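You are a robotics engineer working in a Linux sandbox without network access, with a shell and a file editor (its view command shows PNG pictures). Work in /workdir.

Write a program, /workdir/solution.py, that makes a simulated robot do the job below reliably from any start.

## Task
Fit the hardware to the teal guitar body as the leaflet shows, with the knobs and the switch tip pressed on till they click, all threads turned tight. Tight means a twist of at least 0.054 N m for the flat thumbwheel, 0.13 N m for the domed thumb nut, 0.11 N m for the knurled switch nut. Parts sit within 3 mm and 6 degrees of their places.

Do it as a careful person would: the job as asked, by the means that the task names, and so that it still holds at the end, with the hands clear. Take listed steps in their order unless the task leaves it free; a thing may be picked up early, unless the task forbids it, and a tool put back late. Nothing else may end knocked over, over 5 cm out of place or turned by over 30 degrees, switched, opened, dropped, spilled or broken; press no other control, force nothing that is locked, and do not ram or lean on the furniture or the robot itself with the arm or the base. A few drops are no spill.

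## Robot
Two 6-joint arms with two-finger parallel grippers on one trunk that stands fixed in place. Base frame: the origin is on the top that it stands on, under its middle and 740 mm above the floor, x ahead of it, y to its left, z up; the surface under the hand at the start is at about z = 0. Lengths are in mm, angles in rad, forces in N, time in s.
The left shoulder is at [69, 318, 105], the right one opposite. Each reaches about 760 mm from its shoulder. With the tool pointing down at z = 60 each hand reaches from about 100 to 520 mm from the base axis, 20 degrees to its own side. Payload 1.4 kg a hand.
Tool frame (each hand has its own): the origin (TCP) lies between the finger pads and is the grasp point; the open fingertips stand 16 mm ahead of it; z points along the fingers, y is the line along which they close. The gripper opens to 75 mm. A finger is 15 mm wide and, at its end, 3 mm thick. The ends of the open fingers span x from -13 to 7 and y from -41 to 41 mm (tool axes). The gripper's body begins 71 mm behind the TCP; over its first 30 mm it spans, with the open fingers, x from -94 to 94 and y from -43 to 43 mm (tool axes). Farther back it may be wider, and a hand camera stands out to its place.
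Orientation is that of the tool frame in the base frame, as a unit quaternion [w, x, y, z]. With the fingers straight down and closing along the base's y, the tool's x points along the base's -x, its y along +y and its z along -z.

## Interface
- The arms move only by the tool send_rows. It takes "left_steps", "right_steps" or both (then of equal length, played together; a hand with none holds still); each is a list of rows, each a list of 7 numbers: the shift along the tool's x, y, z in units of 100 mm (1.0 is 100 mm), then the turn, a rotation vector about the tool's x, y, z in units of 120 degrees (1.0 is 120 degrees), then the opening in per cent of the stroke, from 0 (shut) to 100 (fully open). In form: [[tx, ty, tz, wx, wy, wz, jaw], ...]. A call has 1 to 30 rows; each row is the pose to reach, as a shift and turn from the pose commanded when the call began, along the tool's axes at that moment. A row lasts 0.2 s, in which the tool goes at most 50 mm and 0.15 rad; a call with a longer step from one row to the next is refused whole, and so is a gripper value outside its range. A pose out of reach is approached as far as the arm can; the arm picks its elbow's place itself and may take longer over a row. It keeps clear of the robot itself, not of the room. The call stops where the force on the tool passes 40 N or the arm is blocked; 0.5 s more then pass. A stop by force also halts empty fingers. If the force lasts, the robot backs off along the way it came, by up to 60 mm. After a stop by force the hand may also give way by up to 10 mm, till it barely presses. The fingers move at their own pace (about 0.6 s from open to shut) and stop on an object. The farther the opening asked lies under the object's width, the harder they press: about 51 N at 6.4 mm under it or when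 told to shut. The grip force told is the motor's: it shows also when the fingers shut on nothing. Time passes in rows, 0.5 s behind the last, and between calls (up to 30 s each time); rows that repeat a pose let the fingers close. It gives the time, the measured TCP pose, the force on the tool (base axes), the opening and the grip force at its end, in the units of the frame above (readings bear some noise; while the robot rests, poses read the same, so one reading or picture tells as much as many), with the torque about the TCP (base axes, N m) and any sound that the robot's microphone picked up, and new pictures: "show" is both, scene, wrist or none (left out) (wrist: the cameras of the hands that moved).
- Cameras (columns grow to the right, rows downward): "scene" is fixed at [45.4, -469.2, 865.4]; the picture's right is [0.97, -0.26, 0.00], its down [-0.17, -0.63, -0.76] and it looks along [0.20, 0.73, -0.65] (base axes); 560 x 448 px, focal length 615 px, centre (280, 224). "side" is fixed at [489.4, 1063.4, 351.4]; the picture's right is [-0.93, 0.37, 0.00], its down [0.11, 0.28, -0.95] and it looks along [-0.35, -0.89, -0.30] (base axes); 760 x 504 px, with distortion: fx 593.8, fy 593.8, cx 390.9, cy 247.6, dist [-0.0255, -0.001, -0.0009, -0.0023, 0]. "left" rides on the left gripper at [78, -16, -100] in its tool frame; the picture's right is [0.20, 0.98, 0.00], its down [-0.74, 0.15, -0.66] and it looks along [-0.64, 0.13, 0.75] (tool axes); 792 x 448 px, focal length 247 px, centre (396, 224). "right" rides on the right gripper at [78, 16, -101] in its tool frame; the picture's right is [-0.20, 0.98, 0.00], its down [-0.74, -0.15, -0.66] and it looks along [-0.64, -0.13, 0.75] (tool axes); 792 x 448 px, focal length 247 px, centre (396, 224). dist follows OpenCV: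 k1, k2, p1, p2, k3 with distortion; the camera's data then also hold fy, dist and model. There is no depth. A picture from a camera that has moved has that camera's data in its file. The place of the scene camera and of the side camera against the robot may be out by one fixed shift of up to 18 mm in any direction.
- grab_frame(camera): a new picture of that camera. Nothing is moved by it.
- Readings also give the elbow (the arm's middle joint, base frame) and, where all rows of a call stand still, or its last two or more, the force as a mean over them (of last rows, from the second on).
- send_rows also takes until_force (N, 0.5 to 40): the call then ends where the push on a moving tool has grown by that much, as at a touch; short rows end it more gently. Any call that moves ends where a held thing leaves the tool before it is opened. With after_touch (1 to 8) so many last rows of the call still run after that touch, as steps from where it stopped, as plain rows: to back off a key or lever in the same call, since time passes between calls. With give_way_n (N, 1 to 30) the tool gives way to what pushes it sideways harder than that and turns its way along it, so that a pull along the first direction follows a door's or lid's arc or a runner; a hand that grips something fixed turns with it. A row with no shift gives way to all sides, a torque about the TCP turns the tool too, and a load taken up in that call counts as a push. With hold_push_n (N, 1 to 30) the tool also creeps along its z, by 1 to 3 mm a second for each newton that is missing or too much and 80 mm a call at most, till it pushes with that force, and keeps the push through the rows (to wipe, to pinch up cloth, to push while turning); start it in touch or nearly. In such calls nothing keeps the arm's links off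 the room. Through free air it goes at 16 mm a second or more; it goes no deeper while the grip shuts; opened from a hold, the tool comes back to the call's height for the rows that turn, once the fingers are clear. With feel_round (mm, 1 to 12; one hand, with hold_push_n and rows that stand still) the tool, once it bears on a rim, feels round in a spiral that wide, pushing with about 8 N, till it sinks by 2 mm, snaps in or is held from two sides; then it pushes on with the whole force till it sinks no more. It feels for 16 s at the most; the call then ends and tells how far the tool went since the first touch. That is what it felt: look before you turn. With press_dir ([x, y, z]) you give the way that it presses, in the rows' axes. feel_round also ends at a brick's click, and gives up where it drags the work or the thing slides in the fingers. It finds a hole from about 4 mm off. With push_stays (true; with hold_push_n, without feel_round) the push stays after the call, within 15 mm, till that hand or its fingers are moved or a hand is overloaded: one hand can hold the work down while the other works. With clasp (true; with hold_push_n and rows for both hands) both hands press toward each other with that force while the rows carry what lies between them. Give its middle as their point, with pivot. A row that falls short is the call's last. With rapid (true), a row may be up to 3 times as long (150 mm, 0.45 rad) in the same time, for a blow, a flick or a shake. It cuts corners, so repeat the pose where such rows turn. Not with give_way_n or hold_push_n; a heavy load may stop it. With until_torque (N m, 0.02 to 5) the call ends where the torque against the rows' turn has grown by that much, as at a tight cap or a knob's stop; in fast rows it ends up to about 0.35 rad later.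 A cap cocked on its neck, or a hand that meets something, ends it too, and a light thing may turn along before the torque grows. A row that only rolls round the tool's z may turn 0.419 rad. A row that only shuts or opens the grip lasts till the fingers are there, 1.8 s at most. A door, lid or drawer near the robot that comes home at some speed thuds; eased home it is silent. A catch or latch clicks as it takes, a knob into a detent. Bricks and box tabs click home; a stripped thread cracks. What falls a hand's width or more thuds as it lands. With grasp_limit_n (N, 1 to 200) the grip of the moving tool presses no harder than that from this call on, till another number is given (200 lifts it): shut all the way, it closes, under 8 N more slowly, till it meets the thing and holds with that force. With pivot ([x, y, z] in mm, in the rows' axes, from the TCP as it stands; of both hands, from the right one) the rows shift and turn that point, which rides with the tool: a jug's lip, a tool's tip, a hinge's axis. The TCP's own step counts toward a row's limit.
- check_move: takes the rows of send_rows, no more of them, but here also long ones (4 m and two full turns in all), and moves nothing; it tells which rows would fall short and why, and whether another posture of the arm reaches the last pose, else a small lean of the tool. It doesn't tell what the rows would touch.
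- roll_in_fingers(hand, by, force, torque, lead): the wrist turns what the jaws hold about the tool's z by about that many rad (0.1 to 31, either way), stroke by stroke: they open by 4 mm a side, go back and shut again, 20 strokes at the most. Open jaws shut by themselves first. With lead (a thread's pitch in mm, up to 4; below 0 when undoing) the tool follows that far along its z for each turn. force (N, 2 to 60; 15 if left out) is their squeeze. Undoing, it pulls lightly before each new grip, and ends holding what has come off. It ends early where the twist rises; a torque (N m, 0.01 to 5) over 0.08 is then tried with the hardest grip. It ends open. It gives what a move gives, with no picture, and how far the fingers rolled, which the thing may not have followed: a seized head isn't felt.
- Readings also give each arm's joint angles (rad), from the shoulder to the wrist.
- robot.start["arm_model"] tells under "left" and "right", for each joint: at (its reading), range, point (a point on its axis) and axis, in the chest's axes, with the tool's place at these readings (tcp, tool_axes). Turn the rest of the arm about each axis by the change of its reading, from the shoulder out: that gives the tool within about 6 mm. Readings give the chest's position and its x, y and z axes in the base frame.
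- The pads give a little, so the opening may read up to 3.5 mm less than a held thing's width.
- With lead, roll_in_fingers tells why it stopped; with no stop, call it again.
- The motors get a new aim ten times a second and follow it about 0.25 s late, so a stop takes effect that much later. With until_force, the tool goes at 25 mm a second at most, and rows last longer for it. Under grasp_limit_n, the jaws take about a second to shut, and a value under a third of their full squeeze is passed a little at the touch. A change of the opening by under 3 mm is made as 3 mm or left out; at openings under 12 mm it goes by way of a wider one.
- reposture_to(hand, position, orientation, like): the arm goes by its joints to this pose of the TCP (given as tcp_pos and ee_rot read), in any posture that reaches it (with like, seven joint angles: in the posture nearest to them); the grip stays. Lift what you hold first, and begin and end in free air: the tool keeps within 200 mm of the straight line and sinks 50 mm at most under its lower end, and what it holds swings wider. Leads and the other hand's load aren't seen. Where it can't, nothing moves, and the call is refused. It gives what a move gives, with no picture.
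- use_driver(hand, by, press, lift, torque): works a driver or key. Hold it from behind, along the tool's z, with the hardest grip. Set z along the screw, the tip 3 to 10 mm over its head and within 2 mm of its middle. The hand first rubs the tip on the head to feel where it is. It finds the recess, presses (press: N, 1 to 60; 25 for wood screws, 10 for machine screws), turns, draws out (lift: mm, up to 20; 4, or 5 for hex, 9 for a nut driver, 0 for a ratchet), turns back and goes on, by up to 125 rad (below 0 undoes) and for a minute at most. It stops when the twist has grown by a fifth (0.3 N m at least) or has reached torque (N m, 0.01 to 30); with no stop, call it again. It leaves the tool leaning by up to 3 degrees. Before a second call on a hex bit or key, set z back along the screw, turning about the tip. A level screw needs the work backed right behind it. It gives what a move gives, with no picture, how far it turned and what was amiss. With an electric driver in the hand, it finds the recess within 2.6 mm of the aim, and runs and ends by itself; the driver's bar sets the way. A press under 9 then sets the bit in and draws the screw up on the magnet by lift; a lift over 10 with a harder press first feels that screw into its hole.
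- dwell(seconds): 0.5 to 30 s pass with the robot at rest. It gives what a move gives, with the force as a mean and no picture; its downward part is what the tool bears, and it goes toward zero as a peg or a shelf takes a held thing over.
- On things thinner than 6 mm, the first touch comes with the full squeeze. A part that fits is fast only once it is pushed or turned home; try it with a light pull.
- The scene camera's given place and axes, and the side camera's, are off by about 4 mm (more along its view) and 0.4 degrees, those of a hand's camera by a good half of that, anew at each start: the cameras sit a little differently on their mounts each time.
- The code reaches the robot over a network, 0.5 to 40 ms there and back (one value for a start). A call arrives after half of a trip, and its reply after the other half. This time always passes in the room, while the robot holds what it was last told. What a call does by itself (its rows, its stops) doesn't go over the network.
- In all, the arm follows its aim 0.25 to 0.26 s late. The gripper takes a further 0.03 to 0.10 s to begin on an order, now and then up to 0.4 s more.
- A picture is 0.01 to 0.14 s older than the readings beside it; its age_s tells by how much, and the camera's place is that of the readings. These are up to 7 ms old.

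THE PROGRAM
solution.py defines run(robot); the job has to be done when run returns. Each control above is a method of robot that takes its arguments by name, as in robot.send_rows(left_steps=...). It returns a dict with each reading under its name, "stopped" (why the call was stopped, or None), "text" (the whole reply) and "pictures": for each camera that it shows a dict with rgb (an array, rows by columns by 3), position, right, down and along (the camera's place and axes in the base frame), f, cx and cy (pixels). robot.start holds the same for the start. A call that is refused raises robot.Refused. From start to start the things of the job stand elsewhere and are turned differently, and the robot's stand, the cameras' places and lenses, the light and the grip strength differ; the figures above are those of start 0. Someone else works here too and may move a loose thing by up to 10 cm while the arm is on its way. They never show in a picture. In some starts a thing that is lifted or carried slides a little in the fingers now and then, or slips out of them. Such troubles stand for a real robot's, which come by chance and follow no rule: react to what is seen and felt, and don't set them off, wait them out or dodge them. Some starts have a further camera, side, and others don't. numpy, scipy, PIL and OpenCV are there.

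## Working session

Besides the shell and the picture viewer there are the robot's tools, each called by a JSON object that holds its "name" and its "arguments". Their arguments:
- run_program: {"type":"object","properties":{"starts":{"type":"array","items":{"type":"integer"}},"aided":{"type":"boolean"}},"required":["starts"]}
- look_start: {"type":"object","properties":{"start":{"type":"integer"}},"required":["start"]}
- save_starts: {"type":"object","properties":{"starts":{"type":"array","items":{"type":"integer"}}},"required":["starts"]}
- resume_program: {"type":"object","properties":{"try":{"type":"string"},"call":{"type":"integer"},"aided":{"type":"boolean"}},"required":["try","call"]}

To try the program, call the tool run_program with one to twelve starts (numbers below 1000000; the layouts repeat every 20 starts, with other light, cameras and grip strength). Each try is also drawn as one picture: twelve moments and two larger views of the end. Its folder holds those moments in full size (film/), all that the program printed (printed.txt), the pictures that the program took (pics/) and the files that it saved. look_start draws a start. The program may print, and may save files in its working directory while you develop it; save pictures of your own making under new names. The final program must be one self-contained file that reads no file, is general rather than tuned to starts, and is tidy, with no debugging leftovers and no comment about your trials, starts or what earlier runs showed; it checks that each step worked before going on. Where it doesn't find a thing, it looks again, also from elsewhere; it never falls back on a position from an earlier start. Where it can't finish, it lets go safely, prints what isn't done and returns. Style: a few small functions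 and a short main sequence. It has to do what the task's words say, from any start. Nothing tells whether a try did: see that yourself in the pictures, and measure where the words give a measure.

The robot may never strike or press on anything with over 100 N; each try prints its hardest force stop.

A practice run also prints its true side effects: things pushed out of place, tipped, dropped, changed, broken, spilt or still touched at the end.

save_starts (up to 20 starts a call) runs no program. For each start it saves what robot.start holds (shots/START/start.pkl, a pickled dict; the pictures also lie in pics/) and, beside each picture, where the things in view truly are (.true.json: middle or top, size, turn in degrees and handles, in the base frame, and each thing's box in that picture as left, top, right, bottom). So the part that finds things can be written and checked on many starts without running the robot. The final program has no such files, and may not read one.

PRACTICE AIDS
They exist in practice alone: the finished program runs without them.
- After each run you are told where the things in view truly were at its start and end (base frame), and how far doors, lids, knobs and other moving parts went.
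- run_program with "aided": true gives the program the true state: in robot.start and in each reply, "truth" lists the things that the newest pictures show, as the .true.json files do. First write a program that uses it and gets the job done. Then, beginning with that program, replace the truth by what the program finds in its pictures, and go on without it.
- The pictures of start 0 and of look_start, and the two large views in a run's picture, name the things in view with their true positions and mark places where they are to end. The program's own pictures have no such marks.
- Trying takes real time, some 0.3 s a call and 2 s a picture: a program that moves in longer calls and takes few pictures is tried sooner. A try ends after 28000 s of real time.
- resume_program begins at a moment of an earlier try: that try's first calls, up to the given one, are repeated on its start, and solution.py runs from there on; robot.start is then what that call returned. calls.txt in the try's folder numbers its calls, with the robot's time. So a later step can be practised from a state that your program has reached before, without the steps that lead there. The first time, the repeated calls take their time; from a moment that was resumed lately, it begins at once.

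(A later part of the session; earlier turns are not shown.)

```bash
cd /workdir; wc -l solution.py; ls runs | tail -15; cat src/70_fetch.py
```

```text
1663 solution.py
063_start493
064_start475
064_start480
065_start485
065_start487
065_start491
065_start494
065_start495
065_start496
065_start499
065_start500
065_start513
065_start520
065_start533
065_start553


# ------------------------------------------------------------------ fetching parts

# Where the left hand looks for parts from: distance and direction from the arm's foot, roll and stoop.
STATIONS = [(300, 0, -90), (250, -15, -90), (200, -30, -110), (270, -50, -45), (360, -70, -15, 20), (360, -70, 30, 20),
            (200, -60, -45), (175, -50, 0, 20), (200, -45, 0), (380, -25, 0), (250, -15, 45), (175, 0, 0, 20),
            (230, 5, 45), (200, 30, 110), (320, 45, 60), (350, 30, 45), (400, 15, 0), (400, 10, -24), (425, 18, -24),
            (200, 45, -45), (175, 50, 0, 20)]


@dataclass
class Bench:
    """What is known of the workplace."""
    arms: list
    body: np.ndarray
    leaflet: np.ndarray                          # the left end of its foot; it leans back along x
    loose: list = field(default_factory=list)    # parts that lie about
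    fitted: dict = field(default_factory=dict)   # for the steps begun, their parts in the body's frame
    ground: list = field(default_factory=list)   # points that are known to be on the bench
    missed: list = field(default_factory=list)   # poses from which a hand did not get a part
    awkward: list = field(default_factory=list)  # parts as they lay when they had to be moved first
    surveys: int = 0                             # how often it has been looked over

    def body_outline(self):
        return apply(self.body, np.pad(BODY_OUTLINE, ((0, 0), (0, 1))))[:, :2]

    def from_body(self, points):
        """How far points lie from the body, as seen from above."""
        flat = apply(inv(self.body), points).reshape(-1, 3)
        return np.reshape([-cv2.pointPolygonTest(BODY_OUTLINE, (x, y), True) - BODY_ROUNDING for x, y, _ in flat],
                          np.shape(points)[:-1])

    def from_leaflet(self, points):
        x, y, z = apply(inv(self.leaflet), points).T
        return np.maximum(0.58 * z - x, y)

    def room(self, points, but=None):
        """The least distance between the points of a hand and the things round it."""
        pegs = [Part(TIP, shift(*at, 10)) for at in [SWITCH, *POSTS, *STUDS]] + [Part(TIP, shift(*at, -4)) for at in POTS]
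        things = [part for part in self.loose if part is not but]
        things += [Part(part.kind, self.body @ part.pose) for part in [*self.fitted.values(), *pegs]]
        gaps = [self.from_leaflet(points)]
        if points[:, 2].min() < BODY_HEIGHT - 15:
            gaps.append(np.maximum(self.from_body(points), points[:, 2] - BODY_HEIGHT))
        return np.min(gaps + [np.maximum(part.distance(points), points[:, 2] - part.top) for part in things])

    def note(self, sightings):
        """Add parts that were seen to the known ones."""
        self.loose = sift([part for part in sightings if self.from_leaflet(part.pose[:3, 3]) > 15
                           and self.from_body(part.pose[:3, 3]) > 0] + self.loose)
        self.ground += [part.place for part in self.loose if part.score > 0.85]
        for part in self.loose:
            part.pose = upright(part.pose)


def survey(bench, kinds, least_score=0.62):
    """Look over the bench for parts, each time from other places."""
    arm, sightings, count = bench.arms[0], [], bench.surveys
    bench.surveys += 1
    arm.get_ready(STROKE)
    for radius, out, *turns in STATIONS:
        with contextlib.suppress(Trouble):
            view = look_from(arm, radius + 12 * np.sin(2 * count), out + 9 * np.sin(count), *turns)
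            sightings += parts_in(view, kinds, least_score)
    bench.loose = [part for part in bench.loose if part.kind not in kinds]
    bench.note(sightings)


def find(bench, kind):
    rests = rests_of(kind)
    for least_score in (0.62, 0.57, 0.52):
        if not any(part.kind in rests for part in bench.loose):
            survey(bench, rests, least_score)
    for part in bench.loose:
        if part.kind in rests:
            return part
    raise Lost(f'the {kind.name} was not found')


def strays(bench, views, kind, area):
    """Parts of a kind that some views show in an area, on the bench or on the body, however they lie."""
    known = [Part(part.kind, bench.body @ part.pose) for part in bench.fitted.values()] + bench.loose
    for view, rest, on_body in itertools.product(views, rests_of(kind), (False, True)):
        for part in matches(view, rest, shift(*area[:2, 3], BODY_HEIGHT) if on_body else area, (130, 130)):
            if (part.score > 0.6 and (bench.from_body(part.pose[:3, 3]) < 0) == on_body
                    and all(other.distance(part.pose[:3, 3]) > 5 for other in known)
                    and (on_body or has_finish(view, rest, inv(view.camera) @ part.pose))):
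                yield seen_in_all(views, part)


def look_round(bench, arm, kind, heading=(0, 0, 0)):
    """Look from several sides for a part that has gone astray near a hand.
    If it lies on its side, a likely heading tells one end from the other."""
    area, views = shift(*arm.hand[:2, 3], arm.table), []
    arm.get_ready(STROKE)
    for ahead, roll in ((0, 0), (-20, 80), (60, 0), (-20, -80), (-60, 0)):
        with contextlib.suppress(Trouble):
            joints = arm.over(area @ turn(bearing(area[:2, 3] - arm.foot) + roll) @ shift(ahead))
            if bench.from_leaflet(apply(arm.hand_at(joints), hand_points(STROKE))).min() > 15:
                arm.travel(joints)
                views.append(arm.look())
    found = [part for part in strays(bench, views, kind, area) if part.score > part.kind.least_score]
    found.sort(key=lambda part: 0.1 * (part.kind.tipped == 90 and part.pose[:3, 0] @ heading < 0) - part.merit)
    log('    dropped', [(part.kind.tipped, *part.pose[:3, 3].round().tolist(), round(float(part.score), 2)) for part in found[:12]])
    bench.loose[:0] = found[:1]


def opening_for(kind):
    return kind.size[1] + 14


def grips(bench, arm, part, leans):
    """Poses of a hand round a part, with a fingertip level with its foot, each with its awkwardness.
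    The hand is tipped back and aside by one of some pairs of angles."""
    kind, outward, opening = part.kind, part.place - arm.foot, opening_for(part.kind)
    places = (0, -25, 25) if kind.size[0] > 3 * kind.size[1] else (0,)
    for roll, along, (back, aside) in itertools.product(range(0, 360, 15 if kind.round else 180), places, leans):
        roll += back + aside if kind.round else 0   # so that neighbouring leans try rolls in between
        sideways = abs(np.sin(rad(aside)))
        hand = part.pose @ shift(along, 0, sideways * opening / 2) @ turn(roll) @ turn(aside, (1, 0, 0)) @ leant(back)
        away = abs((bearing(hand[:3, 0]) - bearing(outward) + 180) % 360 - 180)
        if away < 118 and norm(outward) < 680 and sideways * (kind.size[1] + 7) < kind.size[2] - 2:
            crowding = np.exp(-bench.room(apply(hand, hand_points(opening)), part) / 2.5)
            misses = sum(norm(untwist(inv(miss) @ hand) / spread(15, 15, 15, 8, 20)) < 1 for miss in bench.missed)
            yield 60 * sideways + 50 * crowding + 12 * misses + abs(along) / 2 + away / 60, hand


def ways_to_right(kind, held):
    """Poses of a fallen part on its edge in which the hand that holds it stays off the bench."""
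    return [pose for pose in kind.on_edge() if kind.tipped and apply(pose @ inv(held), GRIPPER)[:, 2].min() > 2]


def good_grip(bench, arm, part, lean):
    """The best pose of a hand, tipped back by lean, for taking a part; or None.
    A part that has fallen over is taken in such a way that the hand can turn it over."""
    kind = part.kind
    leans = [lean] if not kind.tipped else [36, -36] if kind.small else [0]
    choices = [(cost, hand) for cost, hand in grips(bench, arm, part, [(back, 0) for back in leans])
               if cost < 18 and (not kind.tipped or ways_to_right(kind, inv(hand) @ part.pose))]
    return next((hand for _, hand in sorted(choices, key=lambda choice: choice[0]) if arm.berth(hand) == BERTH), None)


def any_grip(bench, part):
    """An arm that gets at a part, with its fingers pointing outward or in under the robot; and the pose of its hand."""
    choices = []
    for arm in bench.arms:
        arm.get_ready(opening_for(part.kind))
        way = arm.to_robot(part.pose) if norm(part.place - arm.foot) < 400 else part.place - arm.foot
        choices += [(cost + tilt(hand), arm, hand) for cost, hand in
                    grips(bench, arm, part, itertools.product(span(36, 6), span(30, 6))) if hand[:2, 2] @ way <= 0]
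    least, best = 130, None
    for cost, arm, hand in sorted(choices, key=lambda choice: choice[0]):
        if cost < least:
            cost += 4 * (BERTH - arm.berth(hand))
        if cost < least:
            least, best = cost, (arm, hand)
    if best is None:
        bench.loose.remove(part)
        raise Trouble(f'the {part.kind.name} is out of reach')
    return best


def see_standing(view, part, reach):
    """Bring up to date where a part stands, given its height."""
    kind = part.kind
    rough = view.snap(kind, inv(view.camera) @ part.pose, span(reach), span(reach))
    fit = view.fit(kind.shape, rough, spread(1, 1, 0.01, 0.01, 0.01 if kind.round else 2), (3, 2, 2))
    log('    part', show(view.camera @ fit.pose), 'like %.2f' % view.likeness(kind, fit.pose))
    if view.likeness(kind, fit.pose) < 0.4:
        raise Trouble(f'the {kind.name} is no longer where it was')
    part.pose = upright(view.camera @ fit.pose)


def spot_again(view, part):
    """Look for a part where it was last seen."""
    kind, height = part.kind, part.pose[2, 3]
    nudged = view.camera @ view.snap(kind, inv(view.camera) @ part.pose, span(12, 1), span(12, 1))
    near = [seen for seen in [match(view, kind, nudged), *matches(view, kind, shift(*part.pose[:3, 3]), (75, 75))]
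            if norm(seen.place - part.place) < max(20, kind.size[0] / 3) and seen.score > 0.5]
    if not near:
        raise Trouble(f'the {kind.name} is no longer where it was')
    best = max(near, key=lambda seen: seen.score).pose
    turned = 0 if kind.round else (bearing(best[:3, 0]) - bearing(part.pose[:3, 0]) + 90) % 180 - 90
    log('    spot', show(best), 'score %.2f moved' % max(seen.score for seen in near), best[:2, 3] - part.place, turned)
    part.pose = shift(*best[:2, 3], height) @ turn(bearing(part.pose[:3, 0]) + turned)


def lowest_tip(arm):
    return apply(arm.hand, [(x, y * arm.gap / 2, 0) for x in (-6, 6) for y in (-1, 1)])[:, 2].min()


def land_round(arm, part, grip):
    """Set the open fingertips down on both sides of a part, on what it stands on."""
    kind, level = part.kind, part.pose[2, 3]
    arm.move(*[poised(part.pose @ grip, max(HOVER, kind.size[2] + 10))] * 3, step=20)
    view = arm.look()
    spot_again(view, part)
    sightline = part.pose[:3, 3] - view.camera[:3, 3]
    for attempt in range(5):
        for height, step in ((kind.size[2] + 12, 10), (max(kind.size[2] + 2, 12), 8), (6, 6)):
            arm.move(poised(part.pose @ grip, height), step=step)
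        arm.press(3, 5)
        if lowest_tip(arm) > level + 5:
            arm.press(5, 5)
        landed = lowest_tip(arm) < level + max(7, 0.45 * kind.size[2]) + 2 * attempt
        if landed:
            part.pose[:3, 3] += sightline * (lowest_tip(arm) - part.pose[2, 3]) / sightline[2]
        see_standing(arm.look(), part, 6)
        off = (inv(part.pose @ grip) @ arm.hand)[:2, 3]
        log('    landed', landed, off)
        if landed and norm(off) < (3.5 if kind.round else 5):
            return
        arm.lift(kind.size[2] + 14)
    raise Trouble(f'the fingers do not get round the {kind.name}')


def close_on(arm, part, grip, height):
    """Shut the fingers on a part, at a height over its foot; returns how it should lie in the hand."""
    kind, on_bench = part.kind, part.pose[2, 3] < BODY_HEIGHT / 2
    if on_bench:
        part.pose[2, 3] = arm.table
    land_round(arm, part, grip)
    raised = shift(z=height) @ arm.hand
    for _ in range(3):
        if raised[2, 3] - arm.hand[2, 3] > 1.2:
            arm.move(raised, step=5)
    held = inv(arm.hand) @ part.pose
    arm.set_fingers(0)
    least = 3 if kind.tipped else kind.size[1] - 4.6
    if not least < arm.gap < kind.size[1] + 2 + abs(held[1, 2]) * kind.size[2]:
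        raise Trouble(f'the fingers missed the {kind.name}')
    if on_bench:
        arm.table = (arm.table + part.pose[2, 3]) / 2
    if height:
        arm.press(3, 3)
        held[2, 3] = (inv(arm.hand) @ part.pose)[2, 3] - 0.6
    held = turn(np.degrees(np.arcsin(held[1, 2])), (1, 0, 0)) @ held
    return shift(y=-held[1, 3]) @ held @ turn(90 - (bearing(held[:3, 0]) + 90) % 180)


def take(bench, arm, part, hand, height=0):
    """Pick a part up."""
    arm.go_over(hand)
    bench.loose.remove(part)
    try:
        arm.load = Part(part.kind, close_on(arm, part, inv(part.pose) @ hand, height))
    except Trouble:
        bench.missed.append(hand)
        arm.set_fingers(opening_for(part.kind))
        look_round(bench, arm, part.kind)
        raise
    arm.taken = arm.hand
    arm.lift(HOVER)


def see_load(arm, view, tolerance=1.2):
    """How a part lies in the hand. It may have shifted along the pads, but by no more than a tolerance."""
    load = arm.load
    rough = view.snap(load.kind, inv(arm.mount) @ load.pose, span(4), [0])
    fit = view.fit(load.kind.shape, rough, spread(1, 0.25, 0.01, 0.01, 0.01 if load.kind.round else 0.4), (3, 2, 2))
    log('    held', load.pose[:3, 3], show(arm.mount @ fit.pose), 'like %.2f sup %.2f' % (view.likeness(load.kind, fit.pose), fit.support))
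    pose = arm.mount @ fit.pose
    if view.likeness(load.kind, fit.pose) < 0.3 or norm(pose[:3, 3] - load.pose[:3, 3]) > tolerance:
        raise Trouble(f'the {load.kind.name} slid in the fingers')
    return pose


def let_go(arm, opening):
    arm.load = None
    arm.set_fingers(opening)
    arm.lift(30)


def free_spots(bench, kind, arms):
    """Poses on the bench with room for a part, in easy reach of some arms; the best first."""
    ground = cv2.convexHull(np.float32([*bench.ground, *bench.body_outline(), bench.arms[0].foot, (0, 0)]))
    poses = np.array([shift(x, y) @ turn(yaw) for x in range(110, 420, 20) for y in range(-140, 600, 20)
                      if np.hypot(x, y) > 135 and all(200 < norm(arm.foot - [x, y]) < 425 for arm in arms)
                      and cv2.pointPolygonTest(ground, (x, y), True) > kind.size[0] / 2 + 10
                      for yaw in range(0, 360, 30)])
    sole = kind.footprint()[::3]
    soles = np.array([apply(pose, np.vstack([sole * [x, y, 1] for x in (1, 0.5, 0) for y in (1, 0)])) for pose in poses])
    shunned = bench.loose + [part for part in bench.awkward if part.kind is kind]
    free = np.hstack([bench.from_body(soles[:, :len(sole)]), *(part.distance(soles) for part in shunned)]).min(1)
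    farthest = np.max([norm(poses[:, :2, 3] - arm.foot, axis=1) for arm in arms], axis=0)
    return poses[[k for k in np.argsort(abs(farthest - 280) / 20 - np.minimum(free, 35)) if free[k] > 12]]


def resting_pose(bench, giver, taker, lean):
    """The pose of a hand for standing its load on a free spot, from which an arm can take it well; or else for
    putting it back. A part that had fallen over is stood on an edge, so that it drops on to its next side."""
    kind, held = giver.load.kind, giver.load.pose
    for stance, pose in itertools.product([*ways_to_right(kind, held), shift()], free_spots(bench, kind, (giver, taker))):
        hand = pose @ stance @ inv(held)
        if (giver.joints_for(hand) is not None and bench.room(giver.underside(hand, opening_for(kind))) > 8
                and giver.berth(hand) == BERTH and good_grip(bench, taker, Part(kind, pose), lean) is not None):
            return shift(z=giver.table) @ hand
    return giver.taken


def hand_over(bench, giver, taker, lean=0):
    """Set a held part down for an arm to take."""
    kind, hand = giver.load.kind, resting_pose(bench, giver, taker, lean)
    giver.go_over(hand)
    giver.move(poised(hand, HOVER), shift(z=10) @ hand)
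    for force in (5, 8, 11):
        giver.press(force, 6)
        if giver.hand[2, 3] < hand[2, 3] + 3:
            break
    pose = giver.hand @ giver.load.pose
    log('    set down', show(pose))
    let_go(giver, kind.size[1] + 9)
    if tilt(pose) > 30:
        look_round(bench, giver, kind, pose[:3, 0] * (1 if kind.tipped == 180 else -1))
    else:
        bench.loose.insert(0, Part(kind, upright(pose)))


def fetch(bench, arm, kind, lean):
    """Get an upright part into a hand that is tipped back by lean, by way of a better spot if need be."""
    for _ in range(4):
        part = find(bench, kind)
        taker = bench.arms[0] if part.kind.tipped else arm
        taker.get_ready(opening_for(part.kind))
        giver, hand = taker, good_grip(bench, taker, part, lean)
        if hand is None:
            giver, hand = any_grip(bench, part)
            take(bench, giver, part, hand)
            bench.awkward.append(part)
        else:
            take(bench, taker, part, hand, part.kind.grip)
            if not part.kind.tipped:
                arm.load.pose = see_load(arm, arm.look(), 2.2)
                return
        hand_over(bench, giver, taker, lean)
    raise Trouble(f'the {kind.name} is not ready to be taken')
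```

```bash
cd /workdir; cat src/60_parts.py; cat src/90_main.py
```

```text
# ------------------------------------------------------------------ finding loose parts

CELL = 1.25


@functools.lru_cache(None)
def stencil(kind, yaw):
    """The grain of a part's face."""
    half = int(np.hypot(*kind.size[:2]) / 2 / CELL) + 4
    image = np.zeros((4 * (2 * half + 1),) * 2, np.float32)
    for k, outline in enumerate(kind.face):
        corners = (apply(turn(yaw), outline)[:, 1::-1] / CELL + half) * 4 + 1.5
        cv2.fillConvexPoly(image, np.round(corners * 16).astype(np.int32), 0 if k else 1, shift=4)
    image = cv2.resize(cv2.GaussianBlur(image, (0, 0), 1.5), None, fx=0.25, fy=0.25, interpolation=cv2.INTER_AREA)
    lines = grain(image, 0.3)
    return lines / abs(lines).sum()


def likely_places(view, kind, area, reach):
    """Poses within reach of a level frame's origin at which a kind's face matches the view best."""
    xs, ys = (span(half, CELL) for half in reach)
    colour, seen = view.from_above(area @ shift(z=kind.face[0][0, 2]), xs, ys)
    lines = colour_grain(colour) * cv2.erode(seen.astype(np.uint8), np.ones((3, 3)))
    yaws = [0] if kind.round else range(0, 180, 4)
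    size = [cv2.getOptimalDFTSize(n) for n in lines.shape]
    spectrum, matches = fft.fft2(lines.astype(np.complex64), size), []
    for yaw in yaws:
        half = len(stencil(kind, yaw)) // 2
        match = fft.ifft2(spectrum * fft.fft2(stencil(kind, yaw).astype(np.complex64), size).conj()).real
        matches.append(np.roll(match, (half, half), (0, 1))[:len(xs), :len(ys)])
    best, which = np.max(matches, axis=0), np.argmax(matches, axis=0)
    peaks = np.argwhere((best == cv2.dilate(best, np.ones((9, 9)))) & (best > 0.4))
    peaks = sorted(peaks, key=lambda peak: -best[tuple(peak)])[:20 if kind.small else 5]
    return [area @ shift(xs[i], ys[j]) @ turn(yaws[which[i, j]] + flip)
            for i, j in peaks for flip in ((0, 180) if 0 < kind.tipped < 180 else (0,))]


@dataclass(eq=False)
class Part:
    kind: Kind
    pose: np.ndarray
    score: float = 1.0

    place = property(lambda self: self.pose[:2, 3])
    top = property(lambda self: self.pose[2, 3] + self.kind.size[2])

    @property
    def merit(self):
        """Its score, less a doubt if nothing but its outline tells that it has fallen over."""
        return self.score - (0 if self.kind.marks else self.kind.tipped / 600)

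    def distance(self, points):
        """How far points lie from it, as seen from above."""
        local = abs(apply(inv(self.pose), points)[..., :2])
        half = np.array(self.kind.size[:2]) / 2
        return norm(local, axis=-1) - half[0] if self.kind.round else norm(np.maximum(local - half, 0), axis=-1)


def has_finish(view, kind, pose):
    """Whether a thing has a part's colour, and bare bench round it."""
    height = kind.size[2] if kind.tipped else kind.face[0][0, 2]
    rim = kind.footprint(4)
    rim[:, 2] = np.where(rim[:, :2] @ inv(pose)[:2, 3] < 0, height, 0)
    face = kind.face[0] * [*(1 - 3.6 / np.ptp(kind.face[0], axis=0)[:2]), 1]
    extent = view.project(pose, [face * [share, 1, 1] for share in np.linspace(1, min(kind.size[:2]) / kind.size[0], 3)])
    rim, face = (view.project(pose, np.vstack([loop, (loop + np.roll(loop, 1, 0)) / 2])) for loop in (rim, face))
    if view.shows(extent).mean() < 0.7 or min(view.shows(rim).mean(), view.shows(face).mean()) < 0.3:
        return False
    rim, face = (tones(sample(view.image, pixels[view.shows(pixels)])) for pixels in (rim, face))
    contrast = np.median(face, 0) - np.median(rim, 0)
    wooden = (abs(rim - view.bench_tones) < [0.8, 0.3, 0.09]).all(1).mean()
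    return wooden > 0.6 and (contrast > kind.finish[0]).all() and (contrast < kind.finish[1]).all()


def match(view, kind, rough):
    """The part that fits a view best, near a rough pose."""
    pose = view.fit(kind.shape, inv(view.camera) @ rough, spread(2, 2, 0.7, 0.2, 2), (3, 2, 2)).pose
    return Part(kind, view.camera @ pose, view.likeness(kind, pose))


def matches(view, kind, area, reach):
    """Things in an area that have the outlines of a kind of part."""
    return [match(view, kind, rough) for rough in likely_places(view, kind, area, reach)]


def seen_in_all(views, part):
    """A part, scored by all the views that show its place."""
    scores = [match(view, part.kind, part.pose).score for view in views
              if view.shows(view.project(inv(view.camera) @ part.pose, part.kind.volume())).mean() > 0.8]
    return Part(part.kind, upright(part.pose), sum(scores) / max(len(scores), 1.5))


def parts_in(view, kinds, least_score):
    """The parts that a view shows standing on the bench."""
    ahead = min(150, view.camera[2, 3] * np.tan(rad(tilt(view.camera))) - 50)
    area = shift(*view.camera[:2, 3]) @ turn(bearing(view.camera[:3, 2])) @ shift(ahead)
    return [part for kind in kinds for part in matches(view, kind, area, (160, 280))
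            if part.score > least_score and has_finish(view, kind, inv(view.camera) @ part.pose)]


def sift(sightings):
    """One part for each thing that was seen, the likeliest first. Big parts rule out small ones in their place."""
    def evidence(part):
        return part.merit + norm([other.merit for other in sightings
                                  if other.kind is part.kind and norm(other.place - part.place) < 12], 8)

    parts = []
    for part in sorted(sightings, key=lambda part: -evidence(part) - 0.2 * np.log(np.prod(part.kind.size))):
        if all(other.distance(part.pose[:3, 3]) > 8 and part.distance(other.pose[:3, 3]) > 8 for other in parts):
            parts.append(part)
    return sorted(parts, key=lambda part: -evidence(part))


# ------------------------------------------------------------------ the job

def put_on(bench, arm, step):
    """Put the held part on its place and make it fast there."""
    insert(bench, arm, step)
    bench.fitted[step] = Part(step.kind, step.pose(step.seat))
    try:
        if not step.starts_on_top:
            lower(bench, arm, step)
        if step.clicks:
            click_on(arm, shoves=1)
        if step.torque:
            screw(bench, arm, step)
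    finally:
        let_go(arm, step.kind.size[1] + 9)


def hover(bench, arm, step, roll):
    place = apply(bench.body, [*step.at, 0])[:2]
    arm.go_over(shift(*place) @ turn(bearing(place - arm.foot) + roll))


def inspect(bench, arm, step):
    """The height at which a part stands on its place. A doubtful look is repeated from other sides."""
    looks = [seen_height(bench, see_body(bench, arm), step)]
    for roll in (50, -50):
        match, height = looks[-1]
        if match > 0.6 and height < step.seat + 3:
            return height
        hover(bench, arm, step, roll)
        looks.append(seen_height(bench, see_body(bench, arm), step))
    match, height = max(looks)
    if match < 0.5:
        del bench.fitted[step]
        look_round(bench, arm, step.kind)
        raise Trouble(f'the {step.kind.name} is not on its place')
    return height


def is_home(bench, arm, step):
    return inspect(bench, arm, step) < step.seat + 3 and (arm.clicked or not step.clicks)


def fit_part(bench, step):
    """Do one step of the leaflet, or what is left of it, and check it."""
    arm, lean = choose_arm(bench, step)
    log('    arm', arm.side, lean)
    if step in bench.fitted:
        hover(bench, arm, step, 0)
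        if is_home(bench, arm, step) and not step.torque:
            return
        (screw_again if step.torque else press_home)(bench, arm, step)
    else:
        if not arm.load:
            fetch(bench, arm, step.kind, lean)
            checkpoint(bench, step)
        put_on(bench, arm, step)
    if not is_home(bench, arm, step):
        raise Trouble(f'the {step.kind.name} is not home')


def free_hands(bench):
    """Stand on the bench what a hand still holds, and open the fingers."""
    for arm in bench.arms:
        if arm.load:
            arm.set_fingers(0)
        if arm.load and arm.gap > 2:
            hand_over(bench, arm, arm)
        elif arm.load:
            kind, arm.load = arm.load.kind, None
            look_round(bench, arm, kind)
        elif arm.opening == 0:
            let_go(arm, min(arm.gap + 9, STROKE))


def persist(action, tries):
    """Do something, and begin it anew as long as it runs into trouble."""
    for _ in range(tries):
        try:
            return action()
        except Trouble as trouble:
            log('TROUBLE', trouble)
            reason = trouble
    raise Lost(reason)


def do_step(bench, step):
    free_hands(bench)
    fit_part(bench, step)


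def set_up(arms):
    """Find the body, the leaflet behind it and the parts."""
    body = study_body(arms[::-1], find_body(arms))
    bench = Bench(arms, body, body @ LEAFLET_FOOT)
    calibrated(bench)
    survey(bench, KINDS)
    return bench


def withdraw(arms, bench):
    """Put down what is still held, and take the hands clear."""
    with contextlib.suppress(Lost):
        if bench:
            persist(lambda: free_hands(bench), 3)
    for move in [arm.rise for arm in arms] + [arm.park for arm in arms]:
        with contextlib.suppress(Lost):
            persist(move, 3)


def run(robot):
    arms = [Arm(robot, 'left'), Arm(robot, 'right')]
    arms[0].partner, arms[1].partner = arms[::-1]
    bench, done = None, set()
    try:
        bench = persist(lambda: set_up(arms), 2)
        for step in LEAFLET + CHECKED_AGAIN:
            checkpoint(bench, step)
            done.discard(step)
            persist(lambda: do_step(bench, step), 16)
            done.add(step)
    except Lost as reason:
        print(f'Stopped because {reason}. Not fitted:', ', '.join(step.kind.name for step in LEAFLET if step not in done))
    withdraw(arms, bench)
```

```bash
cd /workdir; ls runs/065_start499 | head -30; grep -n -i -B25 -A25 "dropped" runs/065_start499/printed.txt | cut -c1-220 | tail -90; ls runs/065_start499/pics | sed -n 95,130p
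```

```text
cal.pkl
calls.txt
ck0073.pkl
ck0090.pkl
ck0106.pkl
ck0123.pkl
ck0139.pkl
ck0184.pkl
ck0200.pkl
ck0214.pkl
film
film.png
log.txt
pics
printed.txt
solution.py
start.pkl
v001.pkl
v001.png
v002.pkl
v002.png
v003.pkl
v003.png
v004.pkl
v004.png
v005.pkl
v005.png
v006.pkl
v006.png
v007.pkl
141_left.json
141_left.png
147_left.json
147_left.png
151_left.json
151_left.png
155_left.json
155_left.png
157_left.json
157_left.png
161_left.json
161_left.png
165_left.json
165_left.png
171_left.json
171_left.png
177_left.json
177_left.png
188_left.json
188_left.png
190_left.json
190_left.png
192_left.json
192_left.png
194_left.json
194_left.png
197_left.json
197_left.png
202_left.json
202_left.png
207_left.json
207_left.png
214_left.json
214_left.png
217_left.json
217_left.png
```

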